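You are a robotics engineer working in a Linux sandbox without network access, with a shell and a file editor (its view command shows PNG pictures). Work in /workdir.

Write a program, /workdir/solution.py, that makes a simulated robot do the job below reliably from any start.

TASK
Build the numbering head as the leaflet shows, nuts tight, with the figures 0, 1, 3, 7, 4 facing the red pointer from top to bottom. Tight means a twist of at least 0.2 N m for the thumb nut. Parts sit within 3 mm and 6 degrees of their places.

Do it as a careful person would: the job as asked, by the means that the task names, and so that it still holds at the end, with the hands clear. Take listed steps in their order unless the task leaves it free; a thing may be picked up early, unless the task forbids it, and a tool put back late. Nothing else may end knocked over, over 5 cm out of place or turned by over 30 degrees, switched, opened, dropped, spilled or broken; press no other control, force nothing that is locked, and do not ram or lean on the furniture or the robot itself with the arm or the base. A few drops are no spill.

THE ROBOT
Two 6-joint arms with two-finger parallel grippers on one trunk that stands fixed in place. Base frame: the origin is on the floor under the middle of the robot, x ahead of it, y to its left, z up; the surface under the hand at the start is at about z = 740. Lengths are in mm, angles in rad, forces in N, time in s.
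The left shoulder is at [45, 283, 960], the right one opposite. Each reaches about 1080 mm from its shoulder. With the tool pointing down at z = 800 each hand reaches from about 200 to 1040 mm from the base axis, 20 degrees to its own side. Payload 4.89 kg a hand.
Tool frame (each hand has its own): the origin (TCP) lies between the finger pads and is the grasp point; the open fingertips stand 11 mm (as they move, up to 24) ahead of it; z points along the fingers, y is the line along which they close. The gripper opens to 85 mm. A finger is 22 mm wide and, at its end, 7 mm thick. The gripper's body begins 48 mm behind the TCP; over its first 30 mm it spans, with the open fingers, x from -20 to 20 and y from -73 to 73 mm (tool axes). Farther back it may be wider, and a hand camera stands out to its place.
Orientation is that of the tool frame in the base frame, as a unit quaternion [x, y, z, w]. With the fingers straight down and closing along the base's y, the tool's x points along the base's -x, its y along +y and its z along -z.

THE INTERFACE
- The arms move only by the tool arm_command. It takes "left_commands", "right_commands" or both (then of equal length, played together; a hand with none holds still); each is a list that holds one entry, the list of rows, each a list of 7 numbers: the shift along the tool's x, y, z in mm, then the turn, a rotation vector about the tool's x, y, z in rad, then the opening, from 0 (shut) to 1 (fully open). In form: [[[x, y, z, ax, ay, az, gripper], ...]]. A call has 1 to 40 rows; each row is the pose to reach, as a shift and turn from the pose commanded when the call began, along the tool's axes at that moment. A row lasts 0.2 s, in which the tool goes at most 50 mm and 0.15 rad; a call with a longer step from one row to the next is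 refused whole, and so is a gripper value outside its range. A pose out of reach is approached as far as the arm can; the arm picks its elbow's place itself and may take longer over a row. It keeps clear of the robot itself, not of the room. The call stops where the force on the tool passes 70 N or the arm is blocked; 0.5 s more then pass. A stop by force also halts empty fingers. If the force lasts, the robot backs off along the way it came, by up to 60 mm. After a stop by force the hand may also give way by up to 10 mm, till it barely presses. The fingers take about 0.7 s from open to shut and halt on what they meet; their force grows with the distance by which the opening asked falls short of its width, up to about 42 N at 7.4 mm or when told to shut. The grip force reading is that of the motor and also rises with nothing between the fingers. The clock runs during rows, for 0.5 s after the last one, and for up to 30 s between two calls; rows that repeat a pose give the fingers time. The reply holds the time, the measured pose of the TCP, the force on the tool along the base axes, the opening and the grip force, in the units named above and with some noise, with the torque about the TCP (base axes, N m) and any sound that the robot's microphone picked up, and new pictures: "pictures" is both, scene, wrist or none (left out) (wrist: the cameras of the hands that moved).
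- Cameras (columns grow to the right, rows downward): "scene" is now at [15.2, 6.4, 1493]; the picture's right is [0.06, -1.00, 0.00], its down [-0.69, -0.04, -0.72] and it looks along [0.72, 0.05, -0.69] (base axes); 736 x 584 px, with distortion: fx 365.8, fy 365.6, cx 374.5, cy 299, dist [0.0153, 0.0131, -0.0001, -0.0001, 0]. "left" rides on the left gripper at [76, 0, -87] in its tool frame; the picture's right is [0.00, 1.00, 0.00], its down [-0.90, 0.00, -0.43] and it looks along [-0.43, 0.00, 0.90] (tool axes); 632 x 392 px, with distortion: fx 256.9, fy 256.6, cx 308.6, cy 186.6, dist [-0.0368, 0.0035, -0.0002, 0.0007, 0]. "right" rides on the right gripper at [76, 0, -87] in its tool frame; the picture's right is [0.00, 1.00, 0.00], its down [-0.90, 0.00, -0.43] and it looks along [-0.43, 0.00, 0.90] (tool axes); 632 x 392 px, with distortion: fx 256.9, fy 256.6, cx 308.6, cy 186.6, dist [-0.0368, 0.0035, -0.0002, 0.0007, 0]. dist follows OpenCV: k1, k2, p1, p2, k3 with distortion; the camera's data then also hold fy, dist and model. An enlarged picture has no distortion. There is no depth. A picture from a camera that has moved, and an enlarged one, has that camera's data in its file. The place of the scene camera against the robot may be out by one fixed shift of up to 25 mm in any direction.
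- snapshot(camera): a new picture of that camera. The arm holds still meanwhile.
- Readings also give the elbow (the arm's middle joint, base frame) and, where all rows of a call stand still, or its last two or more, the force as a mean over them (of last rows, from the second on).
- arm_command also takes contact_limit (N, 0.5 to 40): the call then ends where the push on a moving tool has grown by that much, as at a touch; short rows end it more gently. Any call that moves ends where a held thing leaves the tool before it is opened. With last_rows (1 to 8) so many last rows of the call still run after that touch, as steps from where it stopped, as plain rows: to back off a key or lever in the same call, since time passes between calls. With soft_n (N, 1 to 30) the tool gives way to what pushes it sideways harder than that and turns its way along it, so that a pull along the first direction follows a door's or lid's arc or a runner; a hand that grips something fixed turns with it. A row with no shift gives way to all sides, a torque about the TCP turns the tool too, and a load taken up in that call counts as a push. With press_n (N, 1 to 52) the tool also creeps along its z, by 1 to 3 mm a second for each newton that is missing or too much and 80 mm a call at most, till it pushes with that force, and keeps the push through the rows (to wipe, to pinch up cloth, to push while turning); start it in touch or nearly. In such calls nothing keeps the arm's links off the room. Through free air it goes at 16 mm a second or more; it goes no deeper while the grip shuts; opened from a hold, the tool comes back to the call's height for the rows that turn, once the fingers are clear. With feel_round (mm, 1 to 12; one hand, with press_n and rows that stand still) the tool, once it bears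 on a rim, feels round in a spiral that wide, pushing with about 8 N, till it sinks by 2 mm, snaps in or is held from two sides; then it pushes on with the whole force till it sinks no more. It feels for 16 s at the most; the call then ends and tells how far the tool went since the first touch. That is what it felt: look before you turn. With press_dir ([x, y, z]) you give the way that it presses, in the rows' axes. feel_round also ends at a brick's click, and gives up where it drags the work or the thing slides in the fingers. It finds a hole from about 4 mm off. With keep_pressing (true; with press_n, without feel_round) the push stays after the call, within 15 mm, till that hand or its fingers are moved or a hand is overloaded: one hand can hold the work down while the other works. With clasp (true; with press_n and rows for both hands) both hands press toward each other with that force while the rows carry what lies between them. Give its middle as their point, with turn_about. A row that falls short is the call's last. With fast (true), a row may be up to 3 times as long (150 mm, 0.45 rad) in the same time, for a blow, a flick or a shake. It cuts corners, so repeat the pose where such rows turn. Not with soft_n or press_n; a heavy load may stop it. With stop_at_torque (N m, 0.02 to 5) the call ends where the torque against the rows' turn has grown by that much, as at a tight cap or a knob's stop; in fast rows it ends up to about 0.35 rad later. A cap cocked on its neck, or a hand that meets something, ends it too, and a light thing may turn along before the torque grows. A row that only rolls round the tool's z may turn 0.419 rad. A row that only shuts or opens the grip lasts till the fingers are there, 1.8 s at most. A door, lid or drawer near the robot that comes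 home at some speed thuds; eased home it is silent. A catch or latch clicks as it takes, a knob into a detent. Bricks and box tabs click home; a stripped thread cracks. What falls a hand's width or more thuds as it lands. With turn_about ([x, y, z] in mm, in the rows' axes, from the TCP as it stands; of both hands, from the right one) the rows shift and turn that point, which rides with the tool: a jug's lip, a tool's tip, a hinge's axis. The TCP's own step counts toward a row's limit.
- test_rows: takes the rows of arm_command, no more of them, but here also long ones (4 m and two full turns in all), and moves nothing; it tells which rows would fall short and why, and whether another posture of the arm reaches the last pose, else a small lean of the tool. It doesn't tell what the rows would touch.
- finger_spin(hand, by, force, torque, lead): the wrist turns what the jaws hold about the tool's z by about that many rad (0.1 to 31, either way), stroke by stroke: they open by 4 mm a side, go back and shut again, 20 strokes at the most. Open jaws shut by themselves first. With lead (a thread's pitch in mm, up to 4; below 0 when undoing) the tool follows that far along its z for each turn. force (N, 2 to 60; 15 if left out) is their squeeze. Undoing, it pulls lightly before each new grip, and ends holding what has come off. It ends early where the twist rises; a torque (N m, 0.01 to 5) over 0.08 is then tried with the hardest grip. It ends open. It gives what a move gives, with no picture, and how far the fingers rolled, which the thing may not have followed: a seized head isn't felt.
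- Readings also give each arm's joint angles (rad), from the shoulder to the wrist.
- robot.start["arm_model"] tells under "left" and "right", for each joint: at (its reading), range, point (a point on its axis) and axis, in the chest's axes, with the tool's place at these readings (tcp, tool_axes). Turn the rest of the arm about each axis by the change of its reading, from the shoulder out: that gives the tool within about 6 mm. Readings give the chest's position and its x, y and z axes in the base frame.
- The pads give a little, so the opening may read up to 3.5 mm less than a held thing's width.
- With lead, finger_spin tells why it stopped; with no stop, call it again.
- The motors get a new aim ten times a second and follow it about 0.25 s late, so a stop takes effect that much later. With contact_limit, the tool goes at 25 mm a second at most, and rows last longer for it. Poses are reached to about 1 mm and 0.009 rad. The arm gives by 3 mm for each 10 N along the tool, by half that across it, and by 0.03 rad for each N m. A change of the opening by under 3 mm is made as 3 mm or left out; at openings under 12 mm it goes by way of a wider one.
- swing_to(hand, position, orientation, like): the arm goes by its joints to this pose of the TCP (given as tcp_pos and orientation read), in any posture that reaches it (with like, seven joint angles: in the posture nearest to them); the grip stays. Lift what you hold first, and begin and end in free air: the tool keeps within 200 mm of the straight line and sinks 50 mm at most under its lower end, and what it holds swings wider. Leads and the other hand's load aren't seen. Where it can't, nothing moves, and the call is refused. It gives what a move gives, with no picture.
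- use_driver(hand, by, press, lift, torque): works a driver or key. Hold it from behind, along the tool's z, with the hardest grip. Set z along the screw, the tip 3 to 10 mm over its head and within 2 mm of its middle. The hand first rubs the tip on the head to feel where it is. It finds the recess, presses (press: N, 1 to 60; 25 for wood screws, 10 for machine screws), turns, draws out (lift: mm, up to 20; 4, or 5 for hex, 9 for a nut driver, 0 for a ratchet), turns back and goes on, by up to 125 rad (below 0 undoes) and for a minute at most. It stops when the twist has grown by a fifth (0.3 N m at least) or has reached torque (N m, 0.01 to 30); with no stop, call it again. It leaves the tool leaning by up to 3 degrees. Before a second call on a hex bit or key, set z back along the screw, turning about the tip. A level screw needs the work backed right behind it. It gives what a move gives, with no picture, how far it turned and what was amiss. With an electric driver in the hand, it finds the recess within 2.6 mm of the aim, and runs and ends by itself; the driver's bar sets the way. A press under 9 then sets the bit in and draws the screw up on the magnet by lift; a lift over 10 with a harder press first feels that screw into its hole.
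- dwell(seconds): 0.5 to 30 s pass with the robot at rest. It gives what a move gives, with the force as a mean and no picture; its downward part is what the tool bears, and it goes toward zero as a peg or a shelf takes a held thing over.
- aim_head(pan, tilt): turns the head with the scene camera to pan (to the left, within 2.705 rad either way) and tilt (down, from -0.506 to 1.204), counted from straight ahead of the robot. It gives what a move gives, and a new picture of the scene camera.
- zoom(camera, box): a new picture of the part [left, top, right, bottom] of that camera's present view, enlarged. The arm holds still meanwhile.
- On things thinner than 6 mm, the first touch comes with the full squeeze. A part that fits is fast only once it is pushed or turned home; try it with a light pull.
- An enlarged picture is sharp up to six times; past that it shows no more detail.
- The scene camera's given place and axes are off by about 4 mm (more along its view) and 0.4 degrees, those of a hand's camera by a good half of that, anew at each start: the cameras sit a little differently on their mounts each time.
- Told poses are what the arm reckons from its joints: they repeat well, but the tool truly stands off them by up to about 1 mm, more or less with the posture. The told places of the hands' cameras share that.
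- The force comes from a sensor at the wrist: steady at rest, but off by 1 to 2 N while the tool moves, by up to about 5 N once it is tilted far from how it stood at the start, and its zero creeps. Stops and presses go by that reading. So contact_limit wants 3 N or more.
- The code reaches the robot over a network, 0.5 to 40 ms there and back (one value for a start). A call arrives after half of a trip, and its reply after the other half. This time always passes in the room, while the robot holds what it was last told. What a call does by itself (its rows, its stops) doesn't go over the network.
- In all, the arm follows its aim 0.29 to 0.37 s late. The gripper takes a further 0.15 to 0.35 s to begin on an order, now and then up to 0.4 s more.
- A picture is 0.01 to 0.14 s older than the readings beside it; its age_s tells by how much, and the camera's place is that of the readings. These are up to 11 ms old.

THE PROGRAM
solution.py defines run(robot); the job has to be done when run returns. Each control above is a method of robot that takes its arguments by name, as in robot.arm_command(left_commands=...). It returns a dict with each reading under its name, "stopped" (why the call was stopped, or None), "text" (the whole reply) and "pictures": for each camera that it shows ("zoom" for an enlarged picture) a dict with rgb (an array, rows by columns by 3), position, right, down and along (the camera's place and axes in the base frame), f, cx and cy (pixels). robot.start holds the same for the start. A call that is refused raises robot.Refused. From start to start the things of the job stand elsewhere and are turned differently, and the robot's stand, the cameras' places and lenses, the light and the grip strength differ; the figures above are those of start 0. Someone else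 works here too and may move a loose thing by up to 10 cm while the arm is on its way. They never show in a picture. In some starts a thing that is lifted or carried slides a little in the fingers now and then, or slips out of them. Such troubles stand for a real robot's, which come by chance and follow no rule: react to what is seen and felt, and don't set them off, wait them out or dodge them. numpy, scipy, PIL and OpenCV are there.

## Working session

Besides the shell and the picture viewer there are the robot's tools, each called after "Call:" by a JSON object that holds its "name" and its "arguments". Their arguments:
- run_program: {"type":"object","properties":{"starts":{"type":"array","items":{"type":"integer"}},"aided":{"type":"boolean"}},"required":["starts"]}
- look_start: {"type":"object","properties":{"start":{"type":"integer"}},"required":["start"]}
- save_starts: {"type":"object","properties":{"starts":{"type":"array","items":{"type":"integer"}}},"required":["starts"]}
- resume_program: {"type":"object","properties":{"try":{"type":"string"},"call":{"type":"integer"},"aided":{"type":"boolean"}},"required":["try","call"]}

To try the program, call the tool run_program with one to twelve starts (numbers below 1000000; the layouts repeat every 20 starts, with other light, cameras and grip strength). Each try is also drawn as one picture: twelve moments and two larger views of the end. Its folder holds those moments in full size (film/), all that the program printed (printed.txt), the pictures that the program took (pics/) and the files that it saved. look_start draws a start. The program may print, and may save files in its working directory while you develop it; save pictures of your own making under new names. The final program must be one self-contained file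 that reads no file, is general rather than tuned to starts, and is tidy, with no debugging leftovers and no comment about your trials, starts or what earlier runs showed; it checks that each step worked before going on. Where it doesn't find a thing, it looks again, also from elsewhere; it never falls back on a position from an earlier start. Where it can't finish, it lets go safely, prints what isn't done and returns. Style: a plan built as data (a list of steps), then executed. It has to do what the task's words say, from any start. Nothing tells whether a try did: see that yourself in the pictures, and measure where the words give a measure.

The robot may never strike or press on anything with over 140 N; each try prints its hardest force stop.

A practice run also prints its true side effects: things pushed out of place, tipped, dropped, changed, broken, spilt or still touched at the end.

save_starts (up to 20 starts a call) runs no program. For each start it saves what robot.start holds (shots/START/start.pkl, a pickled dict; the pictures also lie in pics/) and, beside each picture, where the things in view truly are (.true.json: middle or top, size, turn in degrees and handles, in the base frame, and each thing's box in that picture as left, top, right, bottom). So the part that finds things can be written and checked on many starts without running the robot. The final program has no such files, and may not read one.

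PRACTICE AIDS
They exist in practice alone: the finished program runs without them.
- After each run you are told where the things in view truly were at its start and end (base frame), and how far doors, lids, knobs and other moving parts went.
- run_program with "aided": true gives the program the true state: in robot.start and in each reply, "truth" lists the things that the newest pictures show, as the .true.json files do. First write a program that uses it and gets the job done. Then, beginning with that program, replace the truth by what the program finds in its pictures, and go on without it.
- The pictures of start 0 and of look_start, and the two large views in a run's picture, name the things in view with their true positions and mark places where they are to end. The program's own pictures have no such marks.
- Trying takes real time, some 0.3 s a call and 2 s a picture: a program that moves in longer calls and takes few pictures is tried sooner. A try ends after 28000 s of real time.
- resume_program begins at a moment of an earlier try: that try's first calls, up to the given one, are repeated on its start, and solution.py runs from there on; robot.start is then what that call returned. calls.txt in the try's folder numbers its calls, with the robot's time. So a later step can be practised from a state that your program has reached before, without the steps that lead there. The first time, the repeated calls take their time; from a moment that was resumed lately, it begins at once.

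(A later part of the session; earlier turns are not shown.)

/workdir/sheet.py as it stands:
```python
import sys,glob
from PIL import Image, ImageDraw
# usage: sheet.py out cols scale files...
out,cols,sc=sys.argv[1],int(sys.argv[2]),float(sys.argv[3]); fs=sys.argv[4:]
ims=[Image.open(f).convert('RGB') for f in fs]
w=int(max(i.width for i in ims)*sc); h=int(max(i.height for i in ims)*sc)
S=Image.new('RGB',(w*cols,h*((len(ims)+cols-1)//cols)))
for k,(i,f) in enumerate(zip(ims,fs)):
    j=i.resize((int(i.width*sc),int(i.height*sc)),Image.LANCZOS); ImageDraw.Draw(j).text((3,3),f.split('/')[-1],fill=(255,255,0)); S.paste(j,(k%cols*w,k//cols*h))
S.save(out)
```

```bash
cd /workdir && cat dev/p7_bench.py dev/p8_plan.py
```

```text
# ---------------------------------------------------------------- the workbench and what is on it

GOOD_FIT = 0.45
WIDE_GAP = 12.0
ON_THE_TABLE = (5, 5, 2, 0.02, 0.02, 0.1)
BASE_ON_THE_TABLE = (5, 5, 1.5, 0.004, 0.004, 0.05)


@dataclass(frozen=True)
class Seat:
    """Where a part belongs: on which posts, how high over the plate, and with which figure in front."""
    shape: Shape
    posts: tuple
    level: float
    figure: int = 0

    def on(self, base):
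        spot = base.place([np.mean([POSTS[post][0] for post in self.posts]), 0, BASE.height / 2 + POST_HEIGHT])
        return standing(self.shape, spot, PLATE_Z + self.level, base.yaw - self.figure * FIGURE_STEP)


def surroundings(thing, margin):
    """Points around a thing, for choosing a picture's box."""
    return np.vstack([thing.corners() + margin * heading(angle) for angle in np.arange(4) * np.pi / 2])


class Bench:
    """Keeps track of where things are, and moves the hands among them."""

    def __init__(self, robot):
        self.controls = Controls(robot)
        self.arms = [Arm(self.controls, side) for side in ("left", "right")]
        self.head, self.head_shift = None, np.zeros(3)
        self.table = self.leaflet = self.base = self.board = self.stand = None
        self.loose, self.filled = [], []

    def posts(self):
        return [Seat(POST, (post,), 0).on(self.base) for post in POSTS]

    def assembly(self):
        return self.posts() + [seat.on(self.base) for seat in self.filled]

    def holders(self):
        """The things that parts lie on, each before the one that it stands on."""
        things = [self.base]
        if self.board:
            things += [standing(RAIL, self.board.centre, TABLE_Z + BOARD.height, self.board.yaw), self.board]
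        if self.stand:
            things += [self.stand]
        return things

    def obstacles(self, leave_out=None):
        """Points on all things, in groups; leave_out is a thing that the fingers are meant to meet."""
        def skin(things):
            return [thing.place(thing.shape.skin) for thing in things
                    if leave_out is None or thing.shape is not leave_out.shape
                    or norm(thing.centre - leave_out.centre) > 4]
        if self.base is None:
            return []
        peg = [standing(PEG, self.stand.centre, TABLE_Z + STAND.height)] if self.stand else []
        return skin([self.leaflet] + self.holders() + peg + self.loose) + [np.vstack(skin(self.assembly()))]

    def floor_under(self, point):
        for holder in self.holders():
            if np.all(abs(holder.local(point))[:2] < holder.shape.outline.max(axis=0) + 3):
                return holder.corners()[:, 2].max()
        return TABLE_Z

    def settled(self, thing, eye):
        """The thing moved along the line of sight to where something bears it."""
        sight = (thing.centre - eye) / (thing.centre - eye)[2]
        for floor in [holder.corners()[:, 2].max() for holder in self.holders()] + [TABLE_Z]:
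            centre = thing.centre + sight * (floor - thing.corners()[:, 2].min())
            if abs(self.floor_under(centre) - floor) < 2:
                break
        return Thing(thing.shape, centre, thing.axes)

    # Moving the hands.

    def route(self, arm, goal):
        """The shortest of a few ways over the posts that keeps clear of everything."""
        start, obstacles = arm.pose, self.obstacles()

        def gap(pose):
            return arm.gaps(pose, obstacles, arm.opening, arm.held).min()

        def over(pose, extra):
            return shifted(pose, UP * max(0.0, TIP_Z + 15 + extra - arm.underside(pose, arm.opening, arm.held)))

        ways = [[start, goal]] if norm((goal - start)[:2]) < 40 else []
        for extra, inward in ((0, 0), (0, 80), (60, 80), (60, 200), (150, 200)):
            up, down = over(start, extra), over(goal, extra)
            ways.append([start, up, arm.drawn_in(up, inward), arm.drawn_in(down, inward), down, goal])
        needed, tried = min(WIDE_GAP, gap(start), gap(goal)) - 1, []
        for way in ways:
            path = path_through([start] + [arm.drawn_in(pose) for pose in path_through(way)]) or [goal]
            tried.append((min(map(gap, path)), path))
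            if tried[-1][0] >= needed:
                return path
        least, path = max(tried, key=lambda entry: entry[0])
        if least < min(needed, 2):
            raise Trouble(f"no free way for the {arm.side} hand")
        return path

    def park(self, arm):
        if norm(arm.position - arm.home[:3]) > 10:
            arm.follow(self.route(arm, arm.home))

    def fly(self, arm, goal):
        for other in self.arms:
            if other is not arm:
                self.park(other)
        arm.follow(self.route(arm, arm.drawn_in(arm.unwound(goal))))

    # Looking with the head.

    def head_view(self, points):
        if self.head is None:
            self.head = self.controls.call("aim_head", pan=0.0, tilt=0.7)["pictures"]["scene"]
        picture = self.controls.zoom("scene", View(self.head, self.head["position"] + self.head_shift), points)
        return View(picture, picture["position"] + self.head_shift)

    def head_views(self):
        for arm in self.arms:
            self.park(arm)
        return [self.head_view(np.array([[x, y, z] for x, z in ((540, TABLE_Z), (1180, TABLE_Z), (1000, 900))
                                         for y in (middle - 270, middle + 270)])) for middle in (-500, 0, 500)]

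    def survey(self):
        """Finds all that is on the table with the head camera."""
        self.find_parts(self.find_fixtures())

    def find_fixtures(self):
        """Finds the table, the leaflet and the base with the head camera; returns its map."""
        table_map = TableMap(self.head_views())
        self.table, self.leaflet = table_map.table, table_map.leaflet()
        table_map.hide(self.leaflet.corners())
        self.find_base(table_map.base())
        return table_map

    def find_base(self, spot):
        rough = [standing(BASE, spot), standing(POST, spot, PLATE_Z)]
        view = self.head_view(np.vstack([surroundings(thing, 45) for thing in rough]))
        for seat in self.filled:
            view.hide(seat.on(self.base).corners() + (spot - self.base.centre) * [1, 1, 0])
        guesses = [standing(BASE, spot, yaw=yaw) for yaw in np.arange(48) * np.pi / 24]
        base, quality = measure(view, guesses, 25, (10, 10, 15, 0.005, 0.005, 0.1))
        if quality < GOOD_FIT:
            raise Trouble("the base isn't seen clearly")
        self.base = base

    def find_parts(self, table_map):
        for thing in self.assembly():
            table_map.hide(thing.corners())
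        sightings = table_map.parts(self.base)
        self.find_holders([thing for thing, _ in sightings])
        seen = [self.settled(thing, eye) for thing, eye in sightings]
        self.loose = seen + [old for old in self.loose
                             if not table_map.shows(old) and all(old.distance(new) > 25 for new in seen)]
        note("survey", self.base, self.leaflet, self.board, *self.loose)

    def find_holders(self, parts):
        """The rings' board lies under a row of them, the peg stand under the sleeve."""
        rings = [thing for thing in parts if thing.shape is RING]
        rows = [[ring for ring in rings if abs(np.cross(unit(b.centre - a.centre), ring.centre - a.centre)[2]) < 6]
                for a, b in combinations(rings, 2)]
        row = sorted(max(rows, key=len, default=[]), key=lambda ring: ring.centre[0])
        if len(row) >= (5 if self.board else 3):
            middle = (row[0].centre + row[-1].centre) / 2
            self.board = standing(BOARD, middle, yaw=bearing(row[-1].centre - row[0].centre))
        for thing in parts:
            if thing.shape is RING and self.board:
                thing.axes = self.board.axes
            if thing.shape is SLEEVE and self.stand is None:
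                self.stand = standing(STAND, thing.centre)

    # Looking with the hands.

    def sweep(self):
        """Looks for the parts from both hands, from many places over the table."""
        views = []
        for arm in self.arms:
            for x, y in ((680, 450), (680, 250), (680, 60), (830, 60), (830, 250), (830, 450)):
                self.fly(arm, np.array([x, arm.sign * y, 980, 0, 0]))
                views.append(arm.view(GRID[self.table] + TABLE_Z * UP))
        table_map = TableMap(views, self.table)
        table_map.hide(surroundings(self.leaflet, 8))
        self.find_parts(table_map)

    def base_view(self, arm, margin):
        view = arm.view(np.vstack([surroundings(thing, margin) for thing in [self.base] + self.posts()]))
        for seat in self.filled:
            view.hide(seat.on(self.base).corners())
        return view

    def look_at_base(self, arm, span=8):
        guesses = [standing(BASE, self.base.centre, yaw=self.base.yaw + more) for more in (0, -span / 150, span / 150)]
        base, quality = measure(self.base_view(arm, span), guesses, span, BASE_ON_THE_TABLE)
        note("base", base, quality)
        if quality < GOOD_FIT:
            raise Trouble("the base isn't where it was")
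        self.base = base

    def line_up_cameras(self):
        """Finds how far each camera sits off its told place, from views of the base."""
        from_head = self.base
        for arm in sorted(self.arms, key=lambda arm: norm(arm.shoulder - from_head.centre)):
            rows, tips = [], []
            for offset in (0.0, -1.4, 1.4):
                pose = arm.drawn_in(np.array([*self.base.centre[:2], TIP_Z + 50, 0, 0]))
                pose[3] = arm.posture(pose)[0] + offset
                self.fly(arm, pose)
                span, turns = (40, range(4)) if self.base is from_head else (10, range(1))
                guesses = [standing(BASE, self.base.centre, yaw=self.base.yaw + k * np.pi / 2) for k in turns]
                base, quality = measure(self.base_view(arm, span), guesses, span, (5, 5, 4, 0.006, 0.006, 0.05))
                note("calibration", base, quality)
                if quality > GOOD_FIT:
                    self.base = base
                    rows.append(np.hstack([np.eye(3)[:, :2], arm.axes]))
                    tips.append(base.place([-13, 0, BASE.height / 2 + POST_HEIGHT]) - TIP_Z * UP)
            if len(rows) < 2:
                raise Trouble(f"the {arm.side} hand's camera doesn't see the base")
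            error = np.linalg.lstsq(np.vstack(rows), np.concatenate(tips), rcond=None)[0][2:]
            note("eye error", error)
            arm.eye = arm.eye - error
            self.base.centre = self.base.centre - rows[-1][:, 2:] @ error
        self.head_shift = self.head_shift + self.base.centre - from_head.centre
        note("head shift", self.head_shift)

    def look_at(self, arm, thing, span):
        """Measures a loose part near where it was last seen."""
        view = arm.view(surroundings(thing, span + 3))
        floors = {self.floor_under(thing.centre), TABLE_Z}
        if thing.shape in (RING, NUT):
            kinds = [(shape, floor) for shape in (RING, NUT) for floor in floors]
        else:
            kinds = [(thing.shape, floor) for floor in floors]
        turns = {DISC: (0, -0.21, 0.21), CHEEK: (0, -0.1, 0.1)}.get(thing.shape, (0,))
        found, quality = measure(view, [standing(shape, thing.centre, floor, thing.yaw + more)
                                        for shape, floor in kinds for more in turns], span, ON_THE_TABLE)
        if found.shape is DISC:
            found, margin = read_disc(view, found)
            quality = quality if margin > 0.1 else 0.0
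        note("part", found, quality)
        self.loose.remove(thing)
        if quality < GOOD_FIT:
            raise Trouble(f"the {thing.shape.name} isn't where it was")
        if found.shape is RING and self.board and abs(self.board.local(found.centre)[1]) < 15 and found.centre[2] > RAIL_Z:
            self.board.centre = self.board.place([0, self.board.local(found.centre)[1], 0])
        found = standing(found.shape, found.centre, found.centre[2] - found.shape.height / 2,
                         found.yaw if found.shape.faces else thing.yaw)
        self.loose.append(found)
        return found

    def look_in_hand(self, arm):
        """Measures how the part sits between the fingers."""
        expected = arm.from_tool(arm.held)
        view = arm.view(surroundings(expected, 10), past_gripper=False)
        guesses = [Thing(expected.shape, expected.centre, turn(lean * arm.axes[:, 1]) @ expected.axes)
                   for lean in (0, -0.12, 0.12)]
        found, quality = measure(view, guesses, 6, (3, 0.5, 2, 0.005, 0.1, 0.01), arm.axes, arm.axes.T[::2])
        note("held", arm.to_tool(found), quality, arm.held)
        if quality < GOOD_FIT:
            raise Trouble(f"the {expected.shape.name} isn't seen in the fingers")
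        arm.held = arm.to_tool(found)

    def look_at_seat(self, arm, seat, span=3):
        """The part that is at its seat, or up to span over or under it; None if there is none."""
        expected = seat.on(self.base)
        view = arm.view(surroundings(expected, 10))
        turns = np.arange(-1, 2) * 0.21 if seat.shape is DISC else [0]
        guesses = [Thing(seat.shape, expected.centre + rise * UP, turn(more * UP) @ expected.axes)
                   for more in turns for rise in np.arange(0, span, 2.0)]
        found, quality = measure(view, guesses, 0.1, (0.4, 0.4, 3, 0.02, 0.02, 0.1))
        if seat.shape is DISC:
            found, margin = read_disc(view, found)
            quality = quality if margin > 0.1 else 0.0
        note("seat", found, quality, expected)
        return found if quality > GOOD_FIT else None


# ---------------------------------------------------------------- choosing grasps

TILTS = np.arange(-5, 6) * 0.15
GRIPS = {RING: (0, 7), DISC: (0, 7), NUT: (2, 7), CHEEK: (0, 4), SLEEVE: (30, 20), POST: (0, 12)}
LEAST_GAP = 1.5
ENGAGED_Z = 840.0
DETOUR = 30.0


@dataclass
class Grasp:
    arm: Arm
    pose: np.ndarray
    opening: float
    direct: bool = True


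def bottom(thing):
    return thing.corners()[:, 2].min()


def crowding(gaps):
    """A price for coming near to things."""
    return np.inf if gaps.min() < LEAST_GAP else np.sum(np.maximum(WIDE_GAP - gaps, 0) ** 2) / WIDE_GAP


def grip_pose(bench, part, yaw, tilt):
    """The pose that puts as much of the pads on the part as the floor under the fingers allows."""
    (level, deepest), width = GRIPS[part.shape], part.shape.width
    middle = part.place([0, 0, level])
    floor = max(bench.floor_under(middle + sign * (width / 2 + 4) * heading(yaw + np.pi / 2)) for sign in (1, -1))
    room, cos, sin = middle[2] - floor - 1.8, np.cos(tilt), abs(np.sin(tilt))
    inset = min(PAD_HALF_WIDTH, max(room / (cos + sin), PAD_HALF_WIDTH - 25 * sin))
    depth = min(deepest, (room - inset * sin) / cos)
    if depth < 0:
        return None
    pose = np.array([0, 0, 0, yaw, tilt])
    return shifted(pose, middle - tool_axes(pose) @ [np.sign(tilt) * (PAD_HALF_WIDTH - inset), 0,
                                                     fingertip(width) - depth])


def grasps(bench, part):
    """Ways to grip the part that are within reach, the plainest first, each with its price."""
    count = part.shape.faces or 24
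    yaws = part.yaw + np.arange(count) * 2 * np.pi / count + (np.pi / 2 if part.shape is DISC else 0)
    poses = [pose for yaw in yaws for tilt in TILTS if (pose := grip_pose(bench, part, yaw, tilt)) is not None]
    found = []
    for arm in bench.arms:
        now = arm.pose
        for pose in map(arm.unwound, poses):
            if arm.reaches(pose) and arm.reaches(shifted(pose, 40 * UP)):
                price = 15 * abs(pose[4]) + 0.5 * abs(pose[3] - now[3]) + norm(pose[:3] - now[:3]) / 150
                found.append((price, arm, pose))
    return sorted(found, key=lambda entry: entry[0])


def choose_grasp(bench, part, price_after):
    """The best grasp; price_after(arm, pose) rates what has to follow it."""
    obstacles, best, least = bench.obstacles(leave_out=part), None, np.inf
    for price, arm, pose in grasps(bench, part):
        if price >= least:
            break
        shut = arm.gaps(pose, obstacles, part.shape.width)
        for play, dearer in ((18, 0), (10, 3)):
            opening = part.shape.width + play
            gaps = [shut] + [arm.gaps(shifted(pose, rise * UP), obstacles, opening) for rise in (0, 20, 40)]
            total = price + dearer + crowding(np.min(gaps, axis=0))
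            if total < least:
                after = price_after(arm, pose)
                if total + min(after, DETOUR) < least:
                    least, best = total + min(after, DETOUR), Grasp(arm, pose, opening, after < DETOUR)
    if best is None:
        raise Trouble(f"no way to grip the {part.shape.name}")
    return best


def put_poses(arm, held, target, yaw, any_way=False):
    """Poses that bring the held part upright to the target, those nearest to that yaw first."""
    tilt = np.arctan2(-held.axes[0, 2], -held.axes[2, 2])
    if any_way or not held.shape.faces:
        yaws = yaw + np.arange(16) * np.pi / 8
    else:
        first = target.yaw - bearing(tool_axes([0, 0, 0, 0, tilt]) @ held.axes[:, 0])
        yaws = [first] if held.shape is DISC else [first, first + np.pi]
    poses = [np.array([0, 0, 0, turned, tilt]) for turned in yaws]
    poses = [arm.unwound(shifted(pose, target.centre - tool_axes(pose) @ held.centre)) for pose in poses]
    return sorted(poses, key=lambda pose: abs(pose[3] - yaw))


def choose_put(arm, held, target, yaw, obstacles, rises, any_way=False):
    """The price and pose of the best way to the target; the hand has to be free at these heights over it."""
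    best, least = None, np.inf
    for pose in put_poses(arm, held, target, yaw, any_way):
        price = 0.5 * abs(pose[3] - yaw)
        stations = [shifted(pose, rise * UP) for rise in rises]
        if price < least and all(map(arm.reaches, stations)):
            price += crowding(np.min([arm.gaps(stations[0], obstacles, held.shape.width)]
                                     + [arm.gaps(station, obstacles, held.shape.width + 12) for station in stations],
                                     axis=0))
            if price < least:
                best, least = pose, price
    return least, best


def choose_threading(bench, arm, held, seat, yaw, obstacles):
    """The price and pose of the best way to bring the held part down the post to its seat."""
    target = seat.on(bench.base)
    rises = np.linspace(max(0.0, ENGAGED_Z - bottom(target)), TIP_Z + 15 - bottom(target), 3)
    return choose_put(arm, held, target, yaw, obstacles, rises)


def lowest_free(arm, pose, obstacles, highest):
    """The pose raised, by at most highest, till the hand is free there and all the way up."""
    width, rise = arm.held.shape.width, highest
    while rise > 0:
        lower = shifted(pose, max(0.0, rise - 2) * UP)
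        if not arm.reaches(lower) or min(arm.gaps(lower, obstacles, w).min() for w in (width, width + 12)) < 4:
            break
        rise = max(0.0, rise - 2)
    return shifted(pose, rise * UP)


def free_spots(bench):
    """Empty places on the table, the roomiest and easiest to reach for both hands first."""
    free = bench.table.astype(np.uint8)
    cells = np.round((np.vstack(bench.obstacles()) - GRID[0, 0])[:, :2] / CELL).astype(int)
    free[tuple(np.clip(cells, 0, np.array(free.shape) - 1).T)] = 0
    room = (cv2.distanceTransform(free, cv2.DIST_L2, 5) * CELL)[::8, ::8]
    spots = GRID[::8, ::8]
    beyond = sum(np.maximum(norm((spots - arm.shoulder)[..., :2], axis=-1) - 860, 0) for arm in bench.arms)
    price = 0.3 * beyond - np.minimum(room, 100) + 0.02 * norm(spots - bench.base.centre * [1, 1, 0], axis=-1)
    return spots[room > 55][np.argsort(price[room > 55])]


def upright_pose(arm, spot, z):
    """The tool straight down over the spot, with its roll in the middle of its range."""
    pose = np.array([spot[0], spot[1], z, 0.0, 0.0])
    pose[3] = arm.posture(pose)[0]
    return pose
```

```bash
cd /workdir && cat dev/p9_job.py dev/debug_tail.py build.sh dev/dbg.py
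```

```text
# ---------------------------------------------------------------- the work

THREAD_PITCH = 1.25
NUT_TORQUE = 0.3
NUT_RUN = 6.6
SPIN_Z = TIP_Z + 42
PLACE_TOLERANCE, TURN_TOLERANCE = 2.0, np.radians(3)


class Job:
    def __init__(self, robot):
        self.bench = Bench(robot)
        self.lined_up = False

    # The steps of the plan.

    def look_round(self):
        if not self.lined_up:
            self.bench.find_fixtures()
            self.bench.line_up_cameras()
            self.lined_up = True
        self.bench.survey()

    def bring_base_near(self):
        """Draws the base in by a post, if no hand could stand upright over both of them."""
        bench = self.bench
        for _ in range(3):
            arm, beyond = max((self.nearest_arm(post) for post in bench.posts()), key=lambda entry: entry[1])
            if beyond < -3:
                return
            shift = self.free_shift(bearing(arm.shoulder - bench.base.centre), beyond + 12)
            post = min(bench.posts(), key=lambda post: norm(post.centre - arm.shoulder))
            grasp = choose_grasp(bench, post, lambda arm, pose: 0.0)
            arm = grasp.arm
            arm.set_opening(grasp.opening)
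            bench.fly(arm, shifted(grasp.pose, 75 * UP))
            before = bench.base
            bench.look_at_base(arm)
            pose = shifted(grasp.pose, bench.base.centre - before.centre)
            self.grip(arm, post, pose)
            arm.touch(shifted(pose, shift), force=35)
            arm.held = None
            arm.set_opening(grasp.opening)
            bench.base.centre = bench.base.centre + (arm.position - pose[:3]) * [1, 1, 0]
            self.withdraw(arm)
            bench.look_at_base(arm, span=15)
        raise Trouble("the base is out of reach")

    def mount(self, seat, again):
        """Brings a part to its seat, and sees that it is there."""
        part = self.inspect(seat) if again else None
        if part is None:
            arm = self.fetch(seat)
            self.thread(arm, seat)
            part = self.inspect(seat, arm)
        for _ in range(3):
            if part is None:
                raise Trouble(f"the {seat.shape.name} isn't on its post")
            if self.is_seated(part, seat):
                self.bench.filled.append(seat)
                return
            part = self.inspect(seat, self.reseat(part, seat))
        raise Trouble(f"the {seat.shape.name} doesn't sit right")

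    def tighten(self, seat):
        """Screws down the nut that rests on the seat's post, till it takes the torque."""
        bench = self.bench
        arm, beyond = self.nearest_arm(seat.on(bench.base))
        if beyond > 0:
            raise Trouble("the nut is out of reach")
        arm.set_opening(NUT.width + 12)
        bench.fly(arm, upright_pose(arm, seat.on(bench.base).centre, SPIN_Z))
        bench.look_at_base(arm)
        nut = bench.look_at_seat(arm, seat, NUT_RUN + 4)
        if nut is None:
            raise Trouble("no nut is seen on the post")
        reach_down = fingertip(NUT.width)
        if arm.touch(upright_pose(arm, seat.on(bench.base).centre, bottom(nut) + NUT.foot + reach_down)):
            raise Trouble("something is in the way of the fingers")
        tight = False
        while not tight and (room := arm.position[2] - reach_down - PLATE_Z - seat.level - 1.5) > 0.3:
            reply = bench.controls.call("finger_spin", hand=arm.side, lead=THREAD_PITCH, torque=NUT_TORQUE,
                                        by=min(16.0, 2 * np.pi * room / THREAD_PITCH))
            note("spin", arm.position, reply["text"])
            tight = "rose to the torque" in reply["text"]
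            if reply["stopped"] and not tight:
                break
        self.withdraw(arm)
        bench.look_at_base(arm)
        nut = bench.look_at_seat(arm, seat, NUT_RUN + 4)
        if not tight or nut is None or not self.is_seated(nut, seat):
            raise Trouble("the nut isn't tight on the cheek")
        bench.filled = [other for other in bench.filled if (other.shape, other.posts) != (NUT, seat.posts)] + [seat]

    def clear_hands(self):
        for arm in self.bench.arms:
            if arm.held is not None:
                self.set_down(arm)
            if norm(arm.position - arm.home[:3]) > 10:
                arm.set_opening(max(arm.asked_opening, 40.0))
                self.bench.park(arm)

    # Taking, threading and putting down.

    def nearest_arm(self, thing):
        """The arm that can best stand upright over the thing, and by how much it falls short of that."""
        return min(((arm, arm.shortfall(upright_pose(arm, thing.centre, SPIN_Z))) for arm in self.bench.arms),
                   key=lambda entry: entry[1])

    def free_shift(self, direction, length):
        """A shift of the base by that length in about that direction that keeps it off the other things."""
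        bench = self.bench
        others = np.vstack([thing.place(thing.shape.skin) for thing in bench.loose + bench.holders()[1:]])
        half = BASE.outline.max(axis=0)

        def gap(shift):
            return norm(np.maximum(abs(bench.base.local(others - shift))[:, :2] - half, 0), axis=1).min()

        shifts = [length / np.cos(aside) * heading(direction + aside) for aside in (0, 0.35, -0.35, 0.7, -0.7)]
        return max(shifts, key=lambda shift: min(gap(shift), WIDE_GAP))

    def next_part(self, shape):
        bench = self.bench
        for look_again in (bench.survey, bench.sweep, None):
            parts = [thing for thing in bench.loose if thing.shape is shape]
            if parts:
                return min(parts, key=lambda thing: thing.centre[0])
            if look_again:
                look_again()
        raise Trouble(f"no {shape.name} is found")

    def fetch(self, seat):
        """Takes up a part so that it can go to the seat, by way of a nearer place if need be."""
        part = self.next_part(seat.shape)
        for _ in range(3):
            grasp = self.take(part, seat)
            if grasp.direct:
                return grasp.arm
            part = self.set_down(grasp.arm)
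        raise Trouble(f"no way to bring the {seat.shape.name} to its post")

    def take(self, part, seat):
        bench = self.bench

        def price_after(arm, pose):
            return choose_threading(bench, arm, in_tool(part, pose), seat, pose[3], obstacles)[0]

        for looks in range(6):
            obstacles = bench.obstacles(leave_out=part)
            grasp = choose_grasp(bench, part, price_after)
            arm, way = grasp.arm, grasp.pose - grasp.arm.pose
            note("grasp", arm.side, grasp.pose, grasp.opening, grasp.direct)
            arm.set_opening(grasp.opening)
            if looks >= 2 and norm(way[:2]) < 2.5 and norm(way[3:]) < 0.1:
                self.grip(arm, part, grasp.pose)
                bench.loose.remove(part)
                arm.rise(35)
                return grasp
            clear = part.corners()[:, 2].max() + 8 - arm.underside(grasp.pose, grasp.opening)
            bench.fly(arm, shifted(grasp.pose, (clear if looks else clear + 50) * UP))
            part = bench.look_at(arm, part, 6 if looks else 20)
            if part.shape is not seat.shape:
                raise Trouble(f"that is no {seat.shape.name}")
        raise Trouble(f"the {part.shape.name} doesn't keep still")

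    def grip(self, arm, part, pose):
        if arm.touch(pose):
            arm.rise(30)
            raise Trouble(f"something is in the way at the {part.shape.name}")
        opening = arm.asked_opening
        arm.set_opening(0.0)
        note("grip", arm.position - pose[:3], arm.opening, arm.reading("ft_force"))
        if not -4 < arm.opening - part.shape.width < 1.5:
            arm.set_opening(opening)
            arm.rise(30)
            raise Trouble(f"the {part.shape.name} isn't between the pads")
        arm.held = arm.to_tool(part)
        arm.held.centre[1] = 0.0

    def release(self, arm):
        width, arm.held = arm.held.shape.width, None
        arm.set_opening(width + 12)
        self.withdraw(arm)

    def withdraw(self, arm):
        arm.rise(max(10.0, TIP_Z + 15 - arm.underside(arm.pose, arm.opening, arm.held)))

    def threading_pose(self, arm, seat):
        _, pose = choose_threading(self.bench, arm, arm.held, seat, arm.pose[3], self.bench.obstacles())
        if pose is None:
            raise Trouble(f"the {seat.shape.name} can't go to its post as it is held")
        return pose

    def thread(self, arm, seat):
        """Lowers the held part over its post and lets it go as far down as the hand can get."""
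        bench, over_tip = self.bench, TIP_Z - PLATE_Z - seat.level
        for attempt in range(3):
            pose = self.threading_pose(arm, seat)
            bench.fly(arm, shifted(pose, (over_tip + 25) * UP + 30 * heading(pose[3])))
            bench.look_at_base(arm)
            bench.look_in_hand(arm)
            pose = self.threading_pose(arm, seat)
            bench.fly(arm, shifted(pose, (over_tip + 20) * UP))
            arm.go(shifted(pose, (over_tip + 6) * UP))
            note("over", arm.position - pose[:3])
            if self.lower(arm, pose, seat, feel_tip=attempt > 0):
                return self.release(arm)
            self.withdraw(arm)
        raise Trouble(f"the {seat.shape.name} doesn't go over its post")

    def lower(self, arm, pose, seat, feel_tip):
        """Lowers the part towards the pose, feeling its way where it is held up; tells whether it got through."""
        seat_z = PLATE_Z + seat.level
        goal = lowest_free(arm, pose, self.bench.obstacles(), max(0.0, ENGAGED_Z - seat_z))
        through = max(seat_z, ENGAGED_Z) + 3
        for _ in range(2):
            arm.touch(np.array([*arm.position[:2], goal[2] - 3 * (seat.shape is NUT), *goal[3:]]))
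            level = seat_z + arm.position[2] - pose[2]
            note("lowered", level, arm.position - pose[:3], arm.reading("ft_force"))
            if level < through or (level > TIP_Z - 4 and not feel_tip):
                return level < through
            arm.play(np.zeros((1, 6)), press_n=8, feel_round=3 if level > TIP_Z - 4 else 2,
                     press_dir=[float(value) for value in -UP @ arm.axes])
            note("felt", arm.position - pose[:3], arm.controls.readings["stopped"])
            if seat_z + arm.position[2] - pose[2] < through:
                if arm.position[2] < goal[2] - 1:
                    arm.go(shifted(arm.pose, (goal[2] - arm.position[2]) * UP))
                return True
        return False

    def set_down(self, arm):
        """Puts the held part on a free place of the table; returns it."""
        bench, held = self.bench, arm.held
        obstacles = bench.obstacles()
        for spot in free_spots(bench)[:60]:
            target = standing(held.shape, spot)
            _, pose = choose_put(arm, held, target, arm.pose[3], obstacles, (2, 40), any_way=True)
            if pose is not None:
                break
        else:
            raise Trouble(f"no free place for the {held.shape.name}")
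        pose = shifted(pose, max(0.0, TABLE_Z + 1 - arm.underside(pose, arm.opening)) * UP)
        bench.fly(arm, shifted(pose, 20 * UP))
        arm.touch(shifted(pose, -0.5 * UP))
        put = arm.from_tool(held)
        bench.loose.append(standing(held.shape, put.centre, yaw=put.yaw))
        arm.held = None
        arm.set_opening(held.shape.width + 12)
        arm.rise(40)
        return bench.loose[-1]

    # Checking and correcting.

    def inspect(self, seat, arm=None):
        """The part that is on the seat's post and not yet counted, or None."""
        bench = self.bench
        for aside in ([None] if arm else []) + [1.0, -1.0]:
            if aside is not None:
                arm, _ = self.nearest_arm(seat.on(bench.base))
                pose = upright_pose(arm, seat.on(bench.base).centre, SPIN_Z)
                arm.set_opening(70.0)
                bench.fly(arm, pose + [0, 0, 0, aside, 0])
            bench.look_at_base(arm)
            part = (bench.look_at_seat(arm, seat)
                    or bench.look_at_seat(arm, seat, TIP_Z - PLATE_Z - seat.level))
            if part:
                return part
        return None

    def is_seated(self, part, seat):
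        target = seat.on(self.bench.base)
        turned = abs(wrap(part.yaw - target.yaw)) if seat.shape is DISC else 0.0
        return abs(part.centre[2] - target.centre[2]) < PLACE_TOLERANCE and turned < TURN_TOLERANCE

    def reseat(self, part, seat):
        """Takes a part that is on its post once more, turns it right and lowers it; returns the arm."""
        bench, target = self.bench, seat.on(self.bench.base)
        rise = part.centre[2] - target.centre[2]
        part = standing(part.shape, target.centre, bottom(target) + rise, part.yaw)

        def price_after(arm, pose):
            return choose_put(arm, in_tool(part, pose), target, pose[3], bench.obstacles(), (max(rise, 0),))[0]

        grasp = choose_grasp(bench, part, price_after)
        if not grasp.direct:
            raise Trouble(f"the {seat.shape.name} can't be turned where it is")
        arm = grasp.arm
        arm.set_opening(grasp.opening)
        bench.fly(arm, shifted(grasp.pose, (TIP_Z + 15 - arm.underside(grasp.pose, grasp.opening)) * UP))
        bench.look_at_base(arm)
        moved = seat.on(bench.base).centre - target.centre
        self.grip(arm, Thing(part.shape, part.centre + moved, part.axes), shifted(grasp.pose, moved))
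        start = arm.pose
        pose = put_poses(arm, arm.held, seat.on(bench.base), start[3])[0]
        arm.follow([shifted(step, part.centre + moved + UP - step[:3] - tool_axes(step) @ arm.held.centre)
                    for step in line(start, np.array([*start[:3], *pose[3:]]))])
        if rise > PLACE_TOLERANCE:
            self.lower(arm, pose, seat, feel_tip=True)
        self.release(arm)
        return arm


# ---------------------------------------------------------------- the plan

FIGURES_FROM_THE_TOP = (0, 1, 3, 7, 4)
ATTEMPTS = 7


@dataclass
class Step:
    words: str
    action: str
    seat: Seat = None


def make_plan():
    """The leaflet's steps, in its order."""
    plan = [Step("find the base and the parts", "look_round"), Step("bring the base within reach", "bring_base_near")]
    level = 0.0
    for figure in reversed(FIGURES_FROM_THE_TOP):
        plan.append(Step(f"put on the ring under figure {figure}", "mount", Seat(RING, ("front",), level)))
        level += RING.height
        plan.append(Step(f"put on the disc with figure {figure}", "mount", Seat(DISC, ("front",), level, figure)))
        level += DISC.height
    plan.append(Step("put on the sleeve", "mount", Seat(SLEEVE, ("rear",), 0.0)))
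    plan.append(Step("put on the top cheek", "mount", Seat(CHEEK, ("front", "rear"), level)))
    level += CHEEK.height
    for post in ("rear", "front"):
        plan.append(Step(f"put on the {post} nut", "mount", Seat(NUT, (post,), level + NUT_RUN)))
        plan.append(Step(f"tighten the {post} nut", "tighten", Seat(NUT, (post,), level)))
    return plan + [Step("take the hands away", "clear_hands")]


def carry_out(job, step):
    """Tries a step till it has worked, with a fresh look at the table after each mishap."""
    for attempt in range(ATTEMPTS):
        try:
            if attempt:
                job.clear_hands()
                job.look_round()
            if step.action == "mount":
                job.mount(step.seat, again=attempt > 0)
            else:
                getattr(job, step.action)(*[step.seat] * bool(step.seat))
            return True
        except Trouble as trouble:
            print(f"{step.words}: {trouble}")
            note("TROUBLE", trouble)
    return False


def run(robot):
    job, plan = Job(robot), make_plan()
    for done, step in enumerate(plan):
        note("STEP", step.words)
        if not carry_out(job, step):
            carry_out(job, plan[-1])
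            print("Not done:", "; ".join(left.words for left in plan[done:-1]))
            return
    print("The numbering head is built and both nuts are tight.")


# ---- development logging
np.set_printoptions(precision=2, suppress=True, linewidth=250)
_D = dict(calls=0, robot=None, t=0, n=0)
_call0, _measure0 = Controls.call, measure
def _call(self, control, **a):
    _D['calls'] += 1
    r = _call0(self, control, **a)
    _D['t'] = r.get('t', _D['t'])
    if r.get('stopped'): note('stopped', control, r['stopped'][:70])
    snd = [l for l in r['text'].split('\n') if 'sound' in l or 'microphone' in l]
    if snd: note('SOUND', snd)
    return r
Controls.call = _call
def measure(view, guesses, span, slack, *a, **k):
    thing, q = _measure0(view, guesses, span, slack, *a, **k)
    _D['last'] = (view, thing, q)
    return thing, q
def _fmt(x):
    if isinstance(x, Thing):
        return '%s%s y%.1f a%s' % (x.shape.name.split()[-1], x.centre.round(2), np.degrees(x.yaw), np.degrees(x.axes[:2, 2]).round(1))
    if isinstance(x, float): return '%.2f' % x
    if isinstance(x, str) and '\n' in x:
        return str([l for l in x.split('\n') if not l.startswith(('left_', 'right_', 'chest', 'head', 't:')) and 'joints allow' not in l])
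    return str(x)
def note(*a):
    with open('log.txt', 'a') as f: f.write('%d t%.0f ' % (_D['calls'], _D['t']) + ' '.join(map(_fmt, a)) + '\n')
    if a[0] in ('base', 'calibration', 'part', 'held', 'seat') and 'last' in _D:
        view, thing, q = _D['last']
        im = view.rgb.copy(); im[view.cover > 0] = (im[view.cover > 0] * 0.7 + np.array([0, 0, 70])).astype(np.uint8)
        pts, px, _ = seen_edges(view, thing)
        for p in px[view.shows(pts)]: cv2.circle(im, (int(round(p[0] * 16)), int(round(p[1] * 16))), 12, (255, 0, 255), -1, cv2.LINE_AA, 4)
        cv2.putText(im, '%d %s %.2f' % (_D['calls'], a[0], q), (3, 380), 0, 0.7, (255, 255, 0), 2)
        cv2.imwrite('fit_%03d_%s.jpg' % (_D['calls'], a[0]), im[..., ::-1])
#!/bin/bash
# dev/sol.py = parts + logging; dev/final.py = parts without the note() lines
cd /workdir; cat dev/p[0-9]*.py dev/debug_tail.py > dev/sol.py
cat dev/p[0-9]*.py | grep -v '^ *note(' > dev/final.py
import sys; sys.path.insert(0,'/workdir/dev')
from tools import *
import sol
from sol import *
def overlay(view,things,scale=1,text=''):
    im=view.rgb.copy(); im[view.cover>0]=(im[view.cover>0]*0.7+np.array([0,0,70])).astype(np.uint8)
    im=cv2.resize(im,None,fx=scale,fy=scale,interpolation=cv2.INTER_CUBIC)
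    for t in things:
        _,px,_=seen_edges(view,t)
        for p in px: cv2.circle(im,tuple(np.round(((p+.5)*scale-.5)*16).astype(int).clip(-1e6,1e6).astype(int)),12,(255,0,255),-1,cv2.LINE_AA,4)
    cv2.putText(im,text,(3,14),0,0.5,(255,255,0),1)
    return im
def sheet(ims,cols,out='/tmp/a.png',sc=1):
    h=max(i.shape[0] for i in ims); w=max(i.shape[1] for i in ims)
    S=np.zeros((h*((len(ims)+cols-1)//cols),w*cols,3),np.uint8)
    for k,i in enumerate(ims): S[k//cols*h:k//cols*h+i.shape[0],k%cols*w:k%cols*w+i.shape[1]]=i
    if sc!=1: S=cv2.resize(S,None,fx=sc,fy=sc,interpolation=cv2.INTER_AREA)
    Image.fromarray(S).save(out)
def desc(t): return '%s c=%s yaw=%.2f axis=%s'%(t.shape.name,t.centre.round(2),np.degrees(t.yaw),np.degrees(t.axes[:2,2]).round(2))
```

```bash
cd /workdir && ls runs/011_start0 | head -20; tail -70 runs/011_start0/log.txt | cut -c1-220; ls runs/011_start0/fit_3*
```

```text
calls.txt
film
film.png
fit_009_calibration.jpg
fit_011_calibration.jpg
fit_013_calibration.jpg
fit_017_calibration.jpg
fit_019_calibration.jpg
fit_021_calibration.jpg
fit_030_part.jpg
fit_032_part.jpg
fit_037_base.jpg
fit_038_held.jpg
fit_044_base.jpg
fit_045_seat.jpg
fit_048_part.jpg
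fit_050_part.jpg
fit_055_base.jpg
fit_056_held.jpg
fit_062_base.jpg
298 t647 seat nut[ 788.26 -114.51  862.09] y-172.1 a[0.1 0.1] 0.75 nut[ 787.95 -114.63  863.  ] y-172.2 a[0. 0.]
298 t647 STEP put on the front nut
298 t647 grasp right [ 700.74 -351.89  765.53    0.53    0.  ] 44 True
301 t654 part nut[ 703.25 -352.79  746.29] y-0.1 a[-0.1 -0.2] 0.83
301 t654 grasp right [ 703.25 -352.79  765.33    0.53    0.  ] 44 True
303 t656 part nut[ 703.32 -352.65  746.49] y-0.1 a[-0.1 -0.1] 0.78
303 t656 grasp right [ 703.32 -352.65  765.33    0.53    0.  ] 44 True
305 t661 grip [ 0.48 -0.35 -0.43] 25.50 [0.4, 0.8, 0.5]
307 t664 stopped arm_command stopped in row 10 (right hand): the held thing left the tool; the comm
307 t664 TROUBLE the thumb nut slipped out of the fingers
313 t670 survey base[ 748.85 -119.41  748.41] y-172.4 a[ 0.  -0.4] leaflet[1008.57   89.33  872.16] y-5.7 a[-50.6   5.1] board[ 937.99 -242.49  744.  ] y2.8 a[0. 0.] nut[ 598.54 -310.19  747.  ] y0.3 a[ 0. -0.]
316 t682 base base[ 748.92 -119.44  748.57] y-172.1 a[-0.2 -0.3] 0.81
317 t682 seat nut[ 734.51 -122.19  871.57] y-171.6 a[-0.  -0.1] 0.09 nut[ 734.64 -121.9   869.6 ] y-172.1 a[0. 0.]
318 t682 seat nut[ 734.92 -122.18  873.87] y-172.3 a[-0.1 -0.1] 0.09 nut[ 734.64 -121.9   869.6 ] y-172.1 a[0. 0.]
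320 t686 base base[ 749.06 -120.82  748.09] y-172.0 a[-0.1  0.1] 0.72
321 t686 seat nut[ 734.98 -123.    868.83] y-170.8 a[-0.2 -0.4] 0.10 nut[ 734.88 -122.54  869.6 ] y-172.0 a[0. 0.]
322 t686 seat nut[ 735.03 -122.97  868.88] y-171.7 a[-0.1 -0.4] 0.09 nut[ 734.88 -122.54  869.6 ] y-172.0 a[0. 0.]
322 t686 grasp right [ 598.54 -310.19  765.53   -0.78    0.  ] 44 True
325 t693 part nut[ 603.95 -313.57  744.22] y-0.5 a[0.1 0.2] 0.44
325 t693 TROUBLE the thumb nut isn't where it was
330 t697 survey base[ 749.09 -119.46  748.19] y-172.3 a[ 0.  -0.4] leaflet[1008.57   89.33  872.16] y-5.7 a[-50.6   5.1] board[ 937.99 -242.49  744.  ] y2.8 a[0. 0.] nut[ 598.49 -310.2   747.  ] y0.3 a[ 0. -0.]
333 t709 base base[ 748.76 -119.33  748.47] y-172.1 a[-0.1 -0.2] 0.81
334 t709 seat nut[ 735.08 -121.96  869.63] y-172.4 a[ 0.3 -0. ] 0.10 nut[ 734.63 -121.72  869.6 ] y-172.1 a[0. 0.]
335 t709 seat nut[ 734.84 -121.98  873.99] y-172.4 a[-0.2 -0.1] 0.10 nut[ 734.63 -121.72  869.6 ] y-172.1 a[0. 0.]
337 t714 base base[ 748.79 -120.39  748.33] y-172.0 a[-0.2  0.1] 0.71
338 t714 seat nut[ 734.71 -122.57  869.13] y-172.0 a[-0.3  0. ] 0.08 nut[ 734.6  -122.21  869.6 ] y-172.0 a[0. 0.]
339 t714 seat nut[ 734.68 -122.64  869.06] y-172.6 a[ 0. -0.] 0.08 nut[ 734.6  -122.21  869.6 ] y-172.0 a[0. 0.]
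339 t714 grasp right [ 598.49 -310.2   765.53   -0.78    0.  ] 44 True
342 t720 part nut[ 603.84 -313.69  744.09] y1.6 a[0.3 0.3] 0.45
342 t720 TROUBLE the thumb nut isn't where it was
347 t724 survey base[ 749.19 -119.48  748.1 ] y-172.4 a[ 0.  -0.4] leaflet[1008.57   89.33  872.16] y-5.7 a[-50.6   5.1] board[ 937.99 -242.49  744.  ] y2.8 a[0. 0.] nut[ 598.47 -310.25  747.  ] y0.3 a[-0. -0.]
350 t737 base base[ 748.57 -119.28  748.45] y-172.0 a[-0.1 -0.2] 0.80
351 t737 seat nut[ 734.81 -121.9   869.23] y-171.9 a[ 0. -0.] 0.09 nut[ 734.46 -121.66  869.6 ] y-172.0 a[0. 0.]
352 t737 seat nut[ 734.85 -121.95  873.75] y-171.5 a[-0.1 -0.3] 0.10 nut[ 734.46 -121.66  869.6 ] y-172.0 a[0. 0.]
354 t741 base base[ 749.09 -120.49  748.16] y-172.0 a[-0.1  0.1] 0.71
355 t741 seat nut[ 734.96 -122.47  869.05] y-172.1 a[-0.2 -0.5] 0.08 nut[ 734.94 -122.24  869.6 ] y-172.0 a[0. 0.]
356 t741 seat nut[ 734.89 -122.5   869.09] y-172.3 a[-0.2 -0.1] 0.09 nut[ 734.94 -122.24  869.6 ] y-172.0 a[0. 0.]
356 t741 grasp right [ 598.47 -310.25  765.53   -0.78    0.  ] 44 True
359 t748 part nut[ 603.99 -313.54  744.23] y-0.7 a[0.3 0.3] 0.43
359 t748 TROUBLE the thumb nut isn't where it was
364 t752 survey base[ 749.02 -119.44  748.27] y-172.3 a[ 0.  -0.4] leaflet[1008.57   89.33  872.16] y-5.7 a[-50.6   5.1] board[ 937.99 -242.49  744.  ] y2.8 a[0. 0.] nut[ 598.48 -310.24  747.  ] y0.3 a[ 0. -0.]
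367 t764 base base[ 748.61 -119.62  748.47] y-172.1 a[-0.1 -0.2] 0.81
368 t764 seat nut[ 734.92 -121.95  869.19] y-171.9 a[0.3 0.3] 0.08 nut[ 734.48 -121.93  869.6 ] y-172.1 a[0. 0.]
369 t764 seat nut[ 734.86 -122.22  873.7 ] y-171.9 a[ 0.3 -0.2] 0.10 nut[ 734.48 -121.93  869.6 ] y-172.1 a[0. 0.]
371 t769 base base[ 749.17 -120.78  747.91] y-172.0 a[-0.2  0.1] 0.70
372 t769 seat nut[ 735.07 -122.6   869.06] y-172.4 a[-0.2  0. ] 0.08 nut[ 734.93 -122.51  869.6 ] y-172.0 a[0. 0.]
373 t769 seat nut[ 734.9  -122.91  868.84] y-171.8 a[ 0.2 -0.2] 0.09 nut[ 734.93 -122.51  869.6 ] y-172.0 a[0. 0.]
373 t769 grasp right [ 598.48 -310.24  765.53   -0.78    0.  ] 44 True
376 t776 part nut[ 603.81 -313.49  744.11] y-1.0 a[0.4 0.1] 0.43
376 t776 TROUBLE the thumb nut isn't where it was
381 t780 survey base[ 748.88 -119.41  748.4 ] y-172.3 a[ 0.  -0.4] leaflet[1008.57   89.33  872.16] y-5.7 a[-50.6   5.1] board[ 937.99 -242.49  744.  ] y2.8 a[0. 0.] nut[ 598.47 -310.23  747.  ] y0.3 a[ 0. -0.]
384 t792 base base[ 748.87 -119.09  748.78] y-172.0 a[-0.2 -0.2] 0.80
385 t792 seat nut[ 735.02 -121.55  869.57] y-171.9 a[ 0.  -0.2] 0.09 nut[ 734.65 -121.49  869.6 ] y-172.0 a[0. 0.]
386 t792 seat nut[ 734.92 -121.68  874.01] y-172.0 a[0.  0.2] 0.10 nut[ 734.65 -121.49  869.6 ] y-172.0 a[0. 0.]
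388 t796 base base[ 749.04 -120.51  748.25] y-172.0 a[-0.1  0.1] 0.72
389 t796 seat nut[ 734.98 -122.7   868.98] y-171.8 a[-0.4 -0.4] 0.09 nut[ 734.98 -122.24  869.6 ] y-172.0 a[0. 0.]
390 t796 seat nut[ 734.87 -122.73  869.04] y-171.2 a[-0.1 -0.4] 0.09 nut[ 734.98 -122.24  869.6 ] y-172.0 a[0. 0.]
390 t796 grasp right [ 598.47 -310.23  765.53   -0.78    0.  ] 44 True
393 t803 part nut[ 604.14 -313.51  743.92] y-0.3 a[0.1 0.2] 0.44
393 t803 TROUBLE the thumb nut isn't where it was
398 t807 survey base[ 748.99 -119.44  748.28] y-172.4 a[ 0.  -0.4] leaflet[1008.57   89.33  872.16] y-5.7 a[-50.6   5.1] board[ 937.99 -242.49  744.  ] y2.8 a[0. 0.] nut[ 598.49 -310.22  747.  ] y0.3 a[ 0. -0.]
401 t819 base base[ 748.85 -119.07  748.54] y-172.1 a[-0.1 -0.2] 0.78
402 t819 seat nut[ 735.11 -121.82  869.76] y-172.0 a[-0.  -0.1] 0.09 nut[ 734.69 -121.43  869.6 ] y-172.1 a[0. 0.]
403 t819 seat nut[ 735.06 -121.77  873.95] y-171.5 a[-0.1  0.1] 0.10 nut[ 734.69 -121.43  869.6 ] y-172.1 a[0. 0.]
405 t824 base base[ 748.84 -120.72  748.31] y-172.0 a[-0.1  0.2] 0.71
406 t824 seat nut[ 734.78 -122.6   869.11] y-171.7 a[ 0.2 -0.3] 0.08 nut[ 734.81 -122.27  869.6 ] y-172.0 a[0. 0.]
407 t824 seat nut[ 734.85 -122.45  869.17] y-172.4 a[-0.2  0. ] 0.08 nut[ 734.81 -122.27  869.6 ] y-172.0 a[0. 0.]
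407 t824 grasp right [ 598.49 -310.22  765.53   -0.78    0.  ] 44 True
410 t830 part nut[ 603.91 -313.47  744.24] y-0.8 a[0.3 0.1] 0.43
410 t830 TROUBLE the thumb nut isn't where it was
runs/011_start0/fit_301_part.jpg
runs/011_start0/fit_303_part.jpg
runs/011_start0/fit_316_base.jpg
runs/011_start0/fit_317_seat.jpg
runs/011_start0/fit_318_seat.jpg
runs/011_start0/fit_320_base.jpg
runs/011_start0/fit_321_seat.jpg
runs/011_start0/fit_322_seat.jpg
runs/011_start0/fit_325_part.jpg
runs/011_start0/fit_333_base.jpg
runs/011_start0/fit_334_seat.jpg
runs/011_start0/fit_335_seat.jpg
runs/011_start0/fit_337_base.jpg
runs/011_start0/fit_338_seat.jpg
runs/011_start0/fit_339_seat.jpg
runs/011_start0/fit_342_part.jpg
runs/011_start0/fit_350_base.jpg
runs/011_start0/fit_351_seat.jpg
runs/011_start0/fit_352_seat.jpg
runs/011_start0/fit_354_base.jpg
runs/011_start0/fit_355_seat.jpg
runs/011_start0/fit_356_seat.jpg
runs/011_start0/fit_359_part.jpg
runs/011_start0/fit_367_base.jpg
runs/011_start0/fit_368_seat.jpg
runs/011_start0/fit_369_seat.jpg
runs/011_start0/fit_371_base.jpg
runs/011_start0/fit_372_seat.jpg
runs/011_start0/fit_373_seat.jpg
runs/011_start0/fit_376_part.jpg
runs/011_start0/fit_384_base.jpg
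runs/011_start0/fit_385_seat.jpg
runs/011_start0/fit_386_seat.jpg
runs/011_start0/fit_388_base.jpg
runs/011_start0/fit_389_seat.jpg
runs/011_start0/fit_390_seat.jpg
runs/011_start0/fit_393_part.jpg
```

```bash
cd /workdir && python3 sheet.py /tmp/a.png 2 1 runs/011_start0/fit_301_part.jpg runs/011_start0/fit_303_part.jpg runs/011_start0/fit_325_part.jpg runs/011_start0/fit_342_part.jpg; sed -n 300,312p runs/011_start0/calls.txt | cut -c1-400
```

```text
300 653.6 s arm_command
301 653.6 s zoom
302 656.4 s arm_command
303 656.4 s zoom
304 659.2 s arm_command
305 660.8 s arm_command
306 662.0 s arm_command
307 664.5 s arm_command
308 666.1 s arm_command
309 669.8 s arm_command
310 669.8 s zoom
311 669.9 s zoom
312 669.9 s zoom
```

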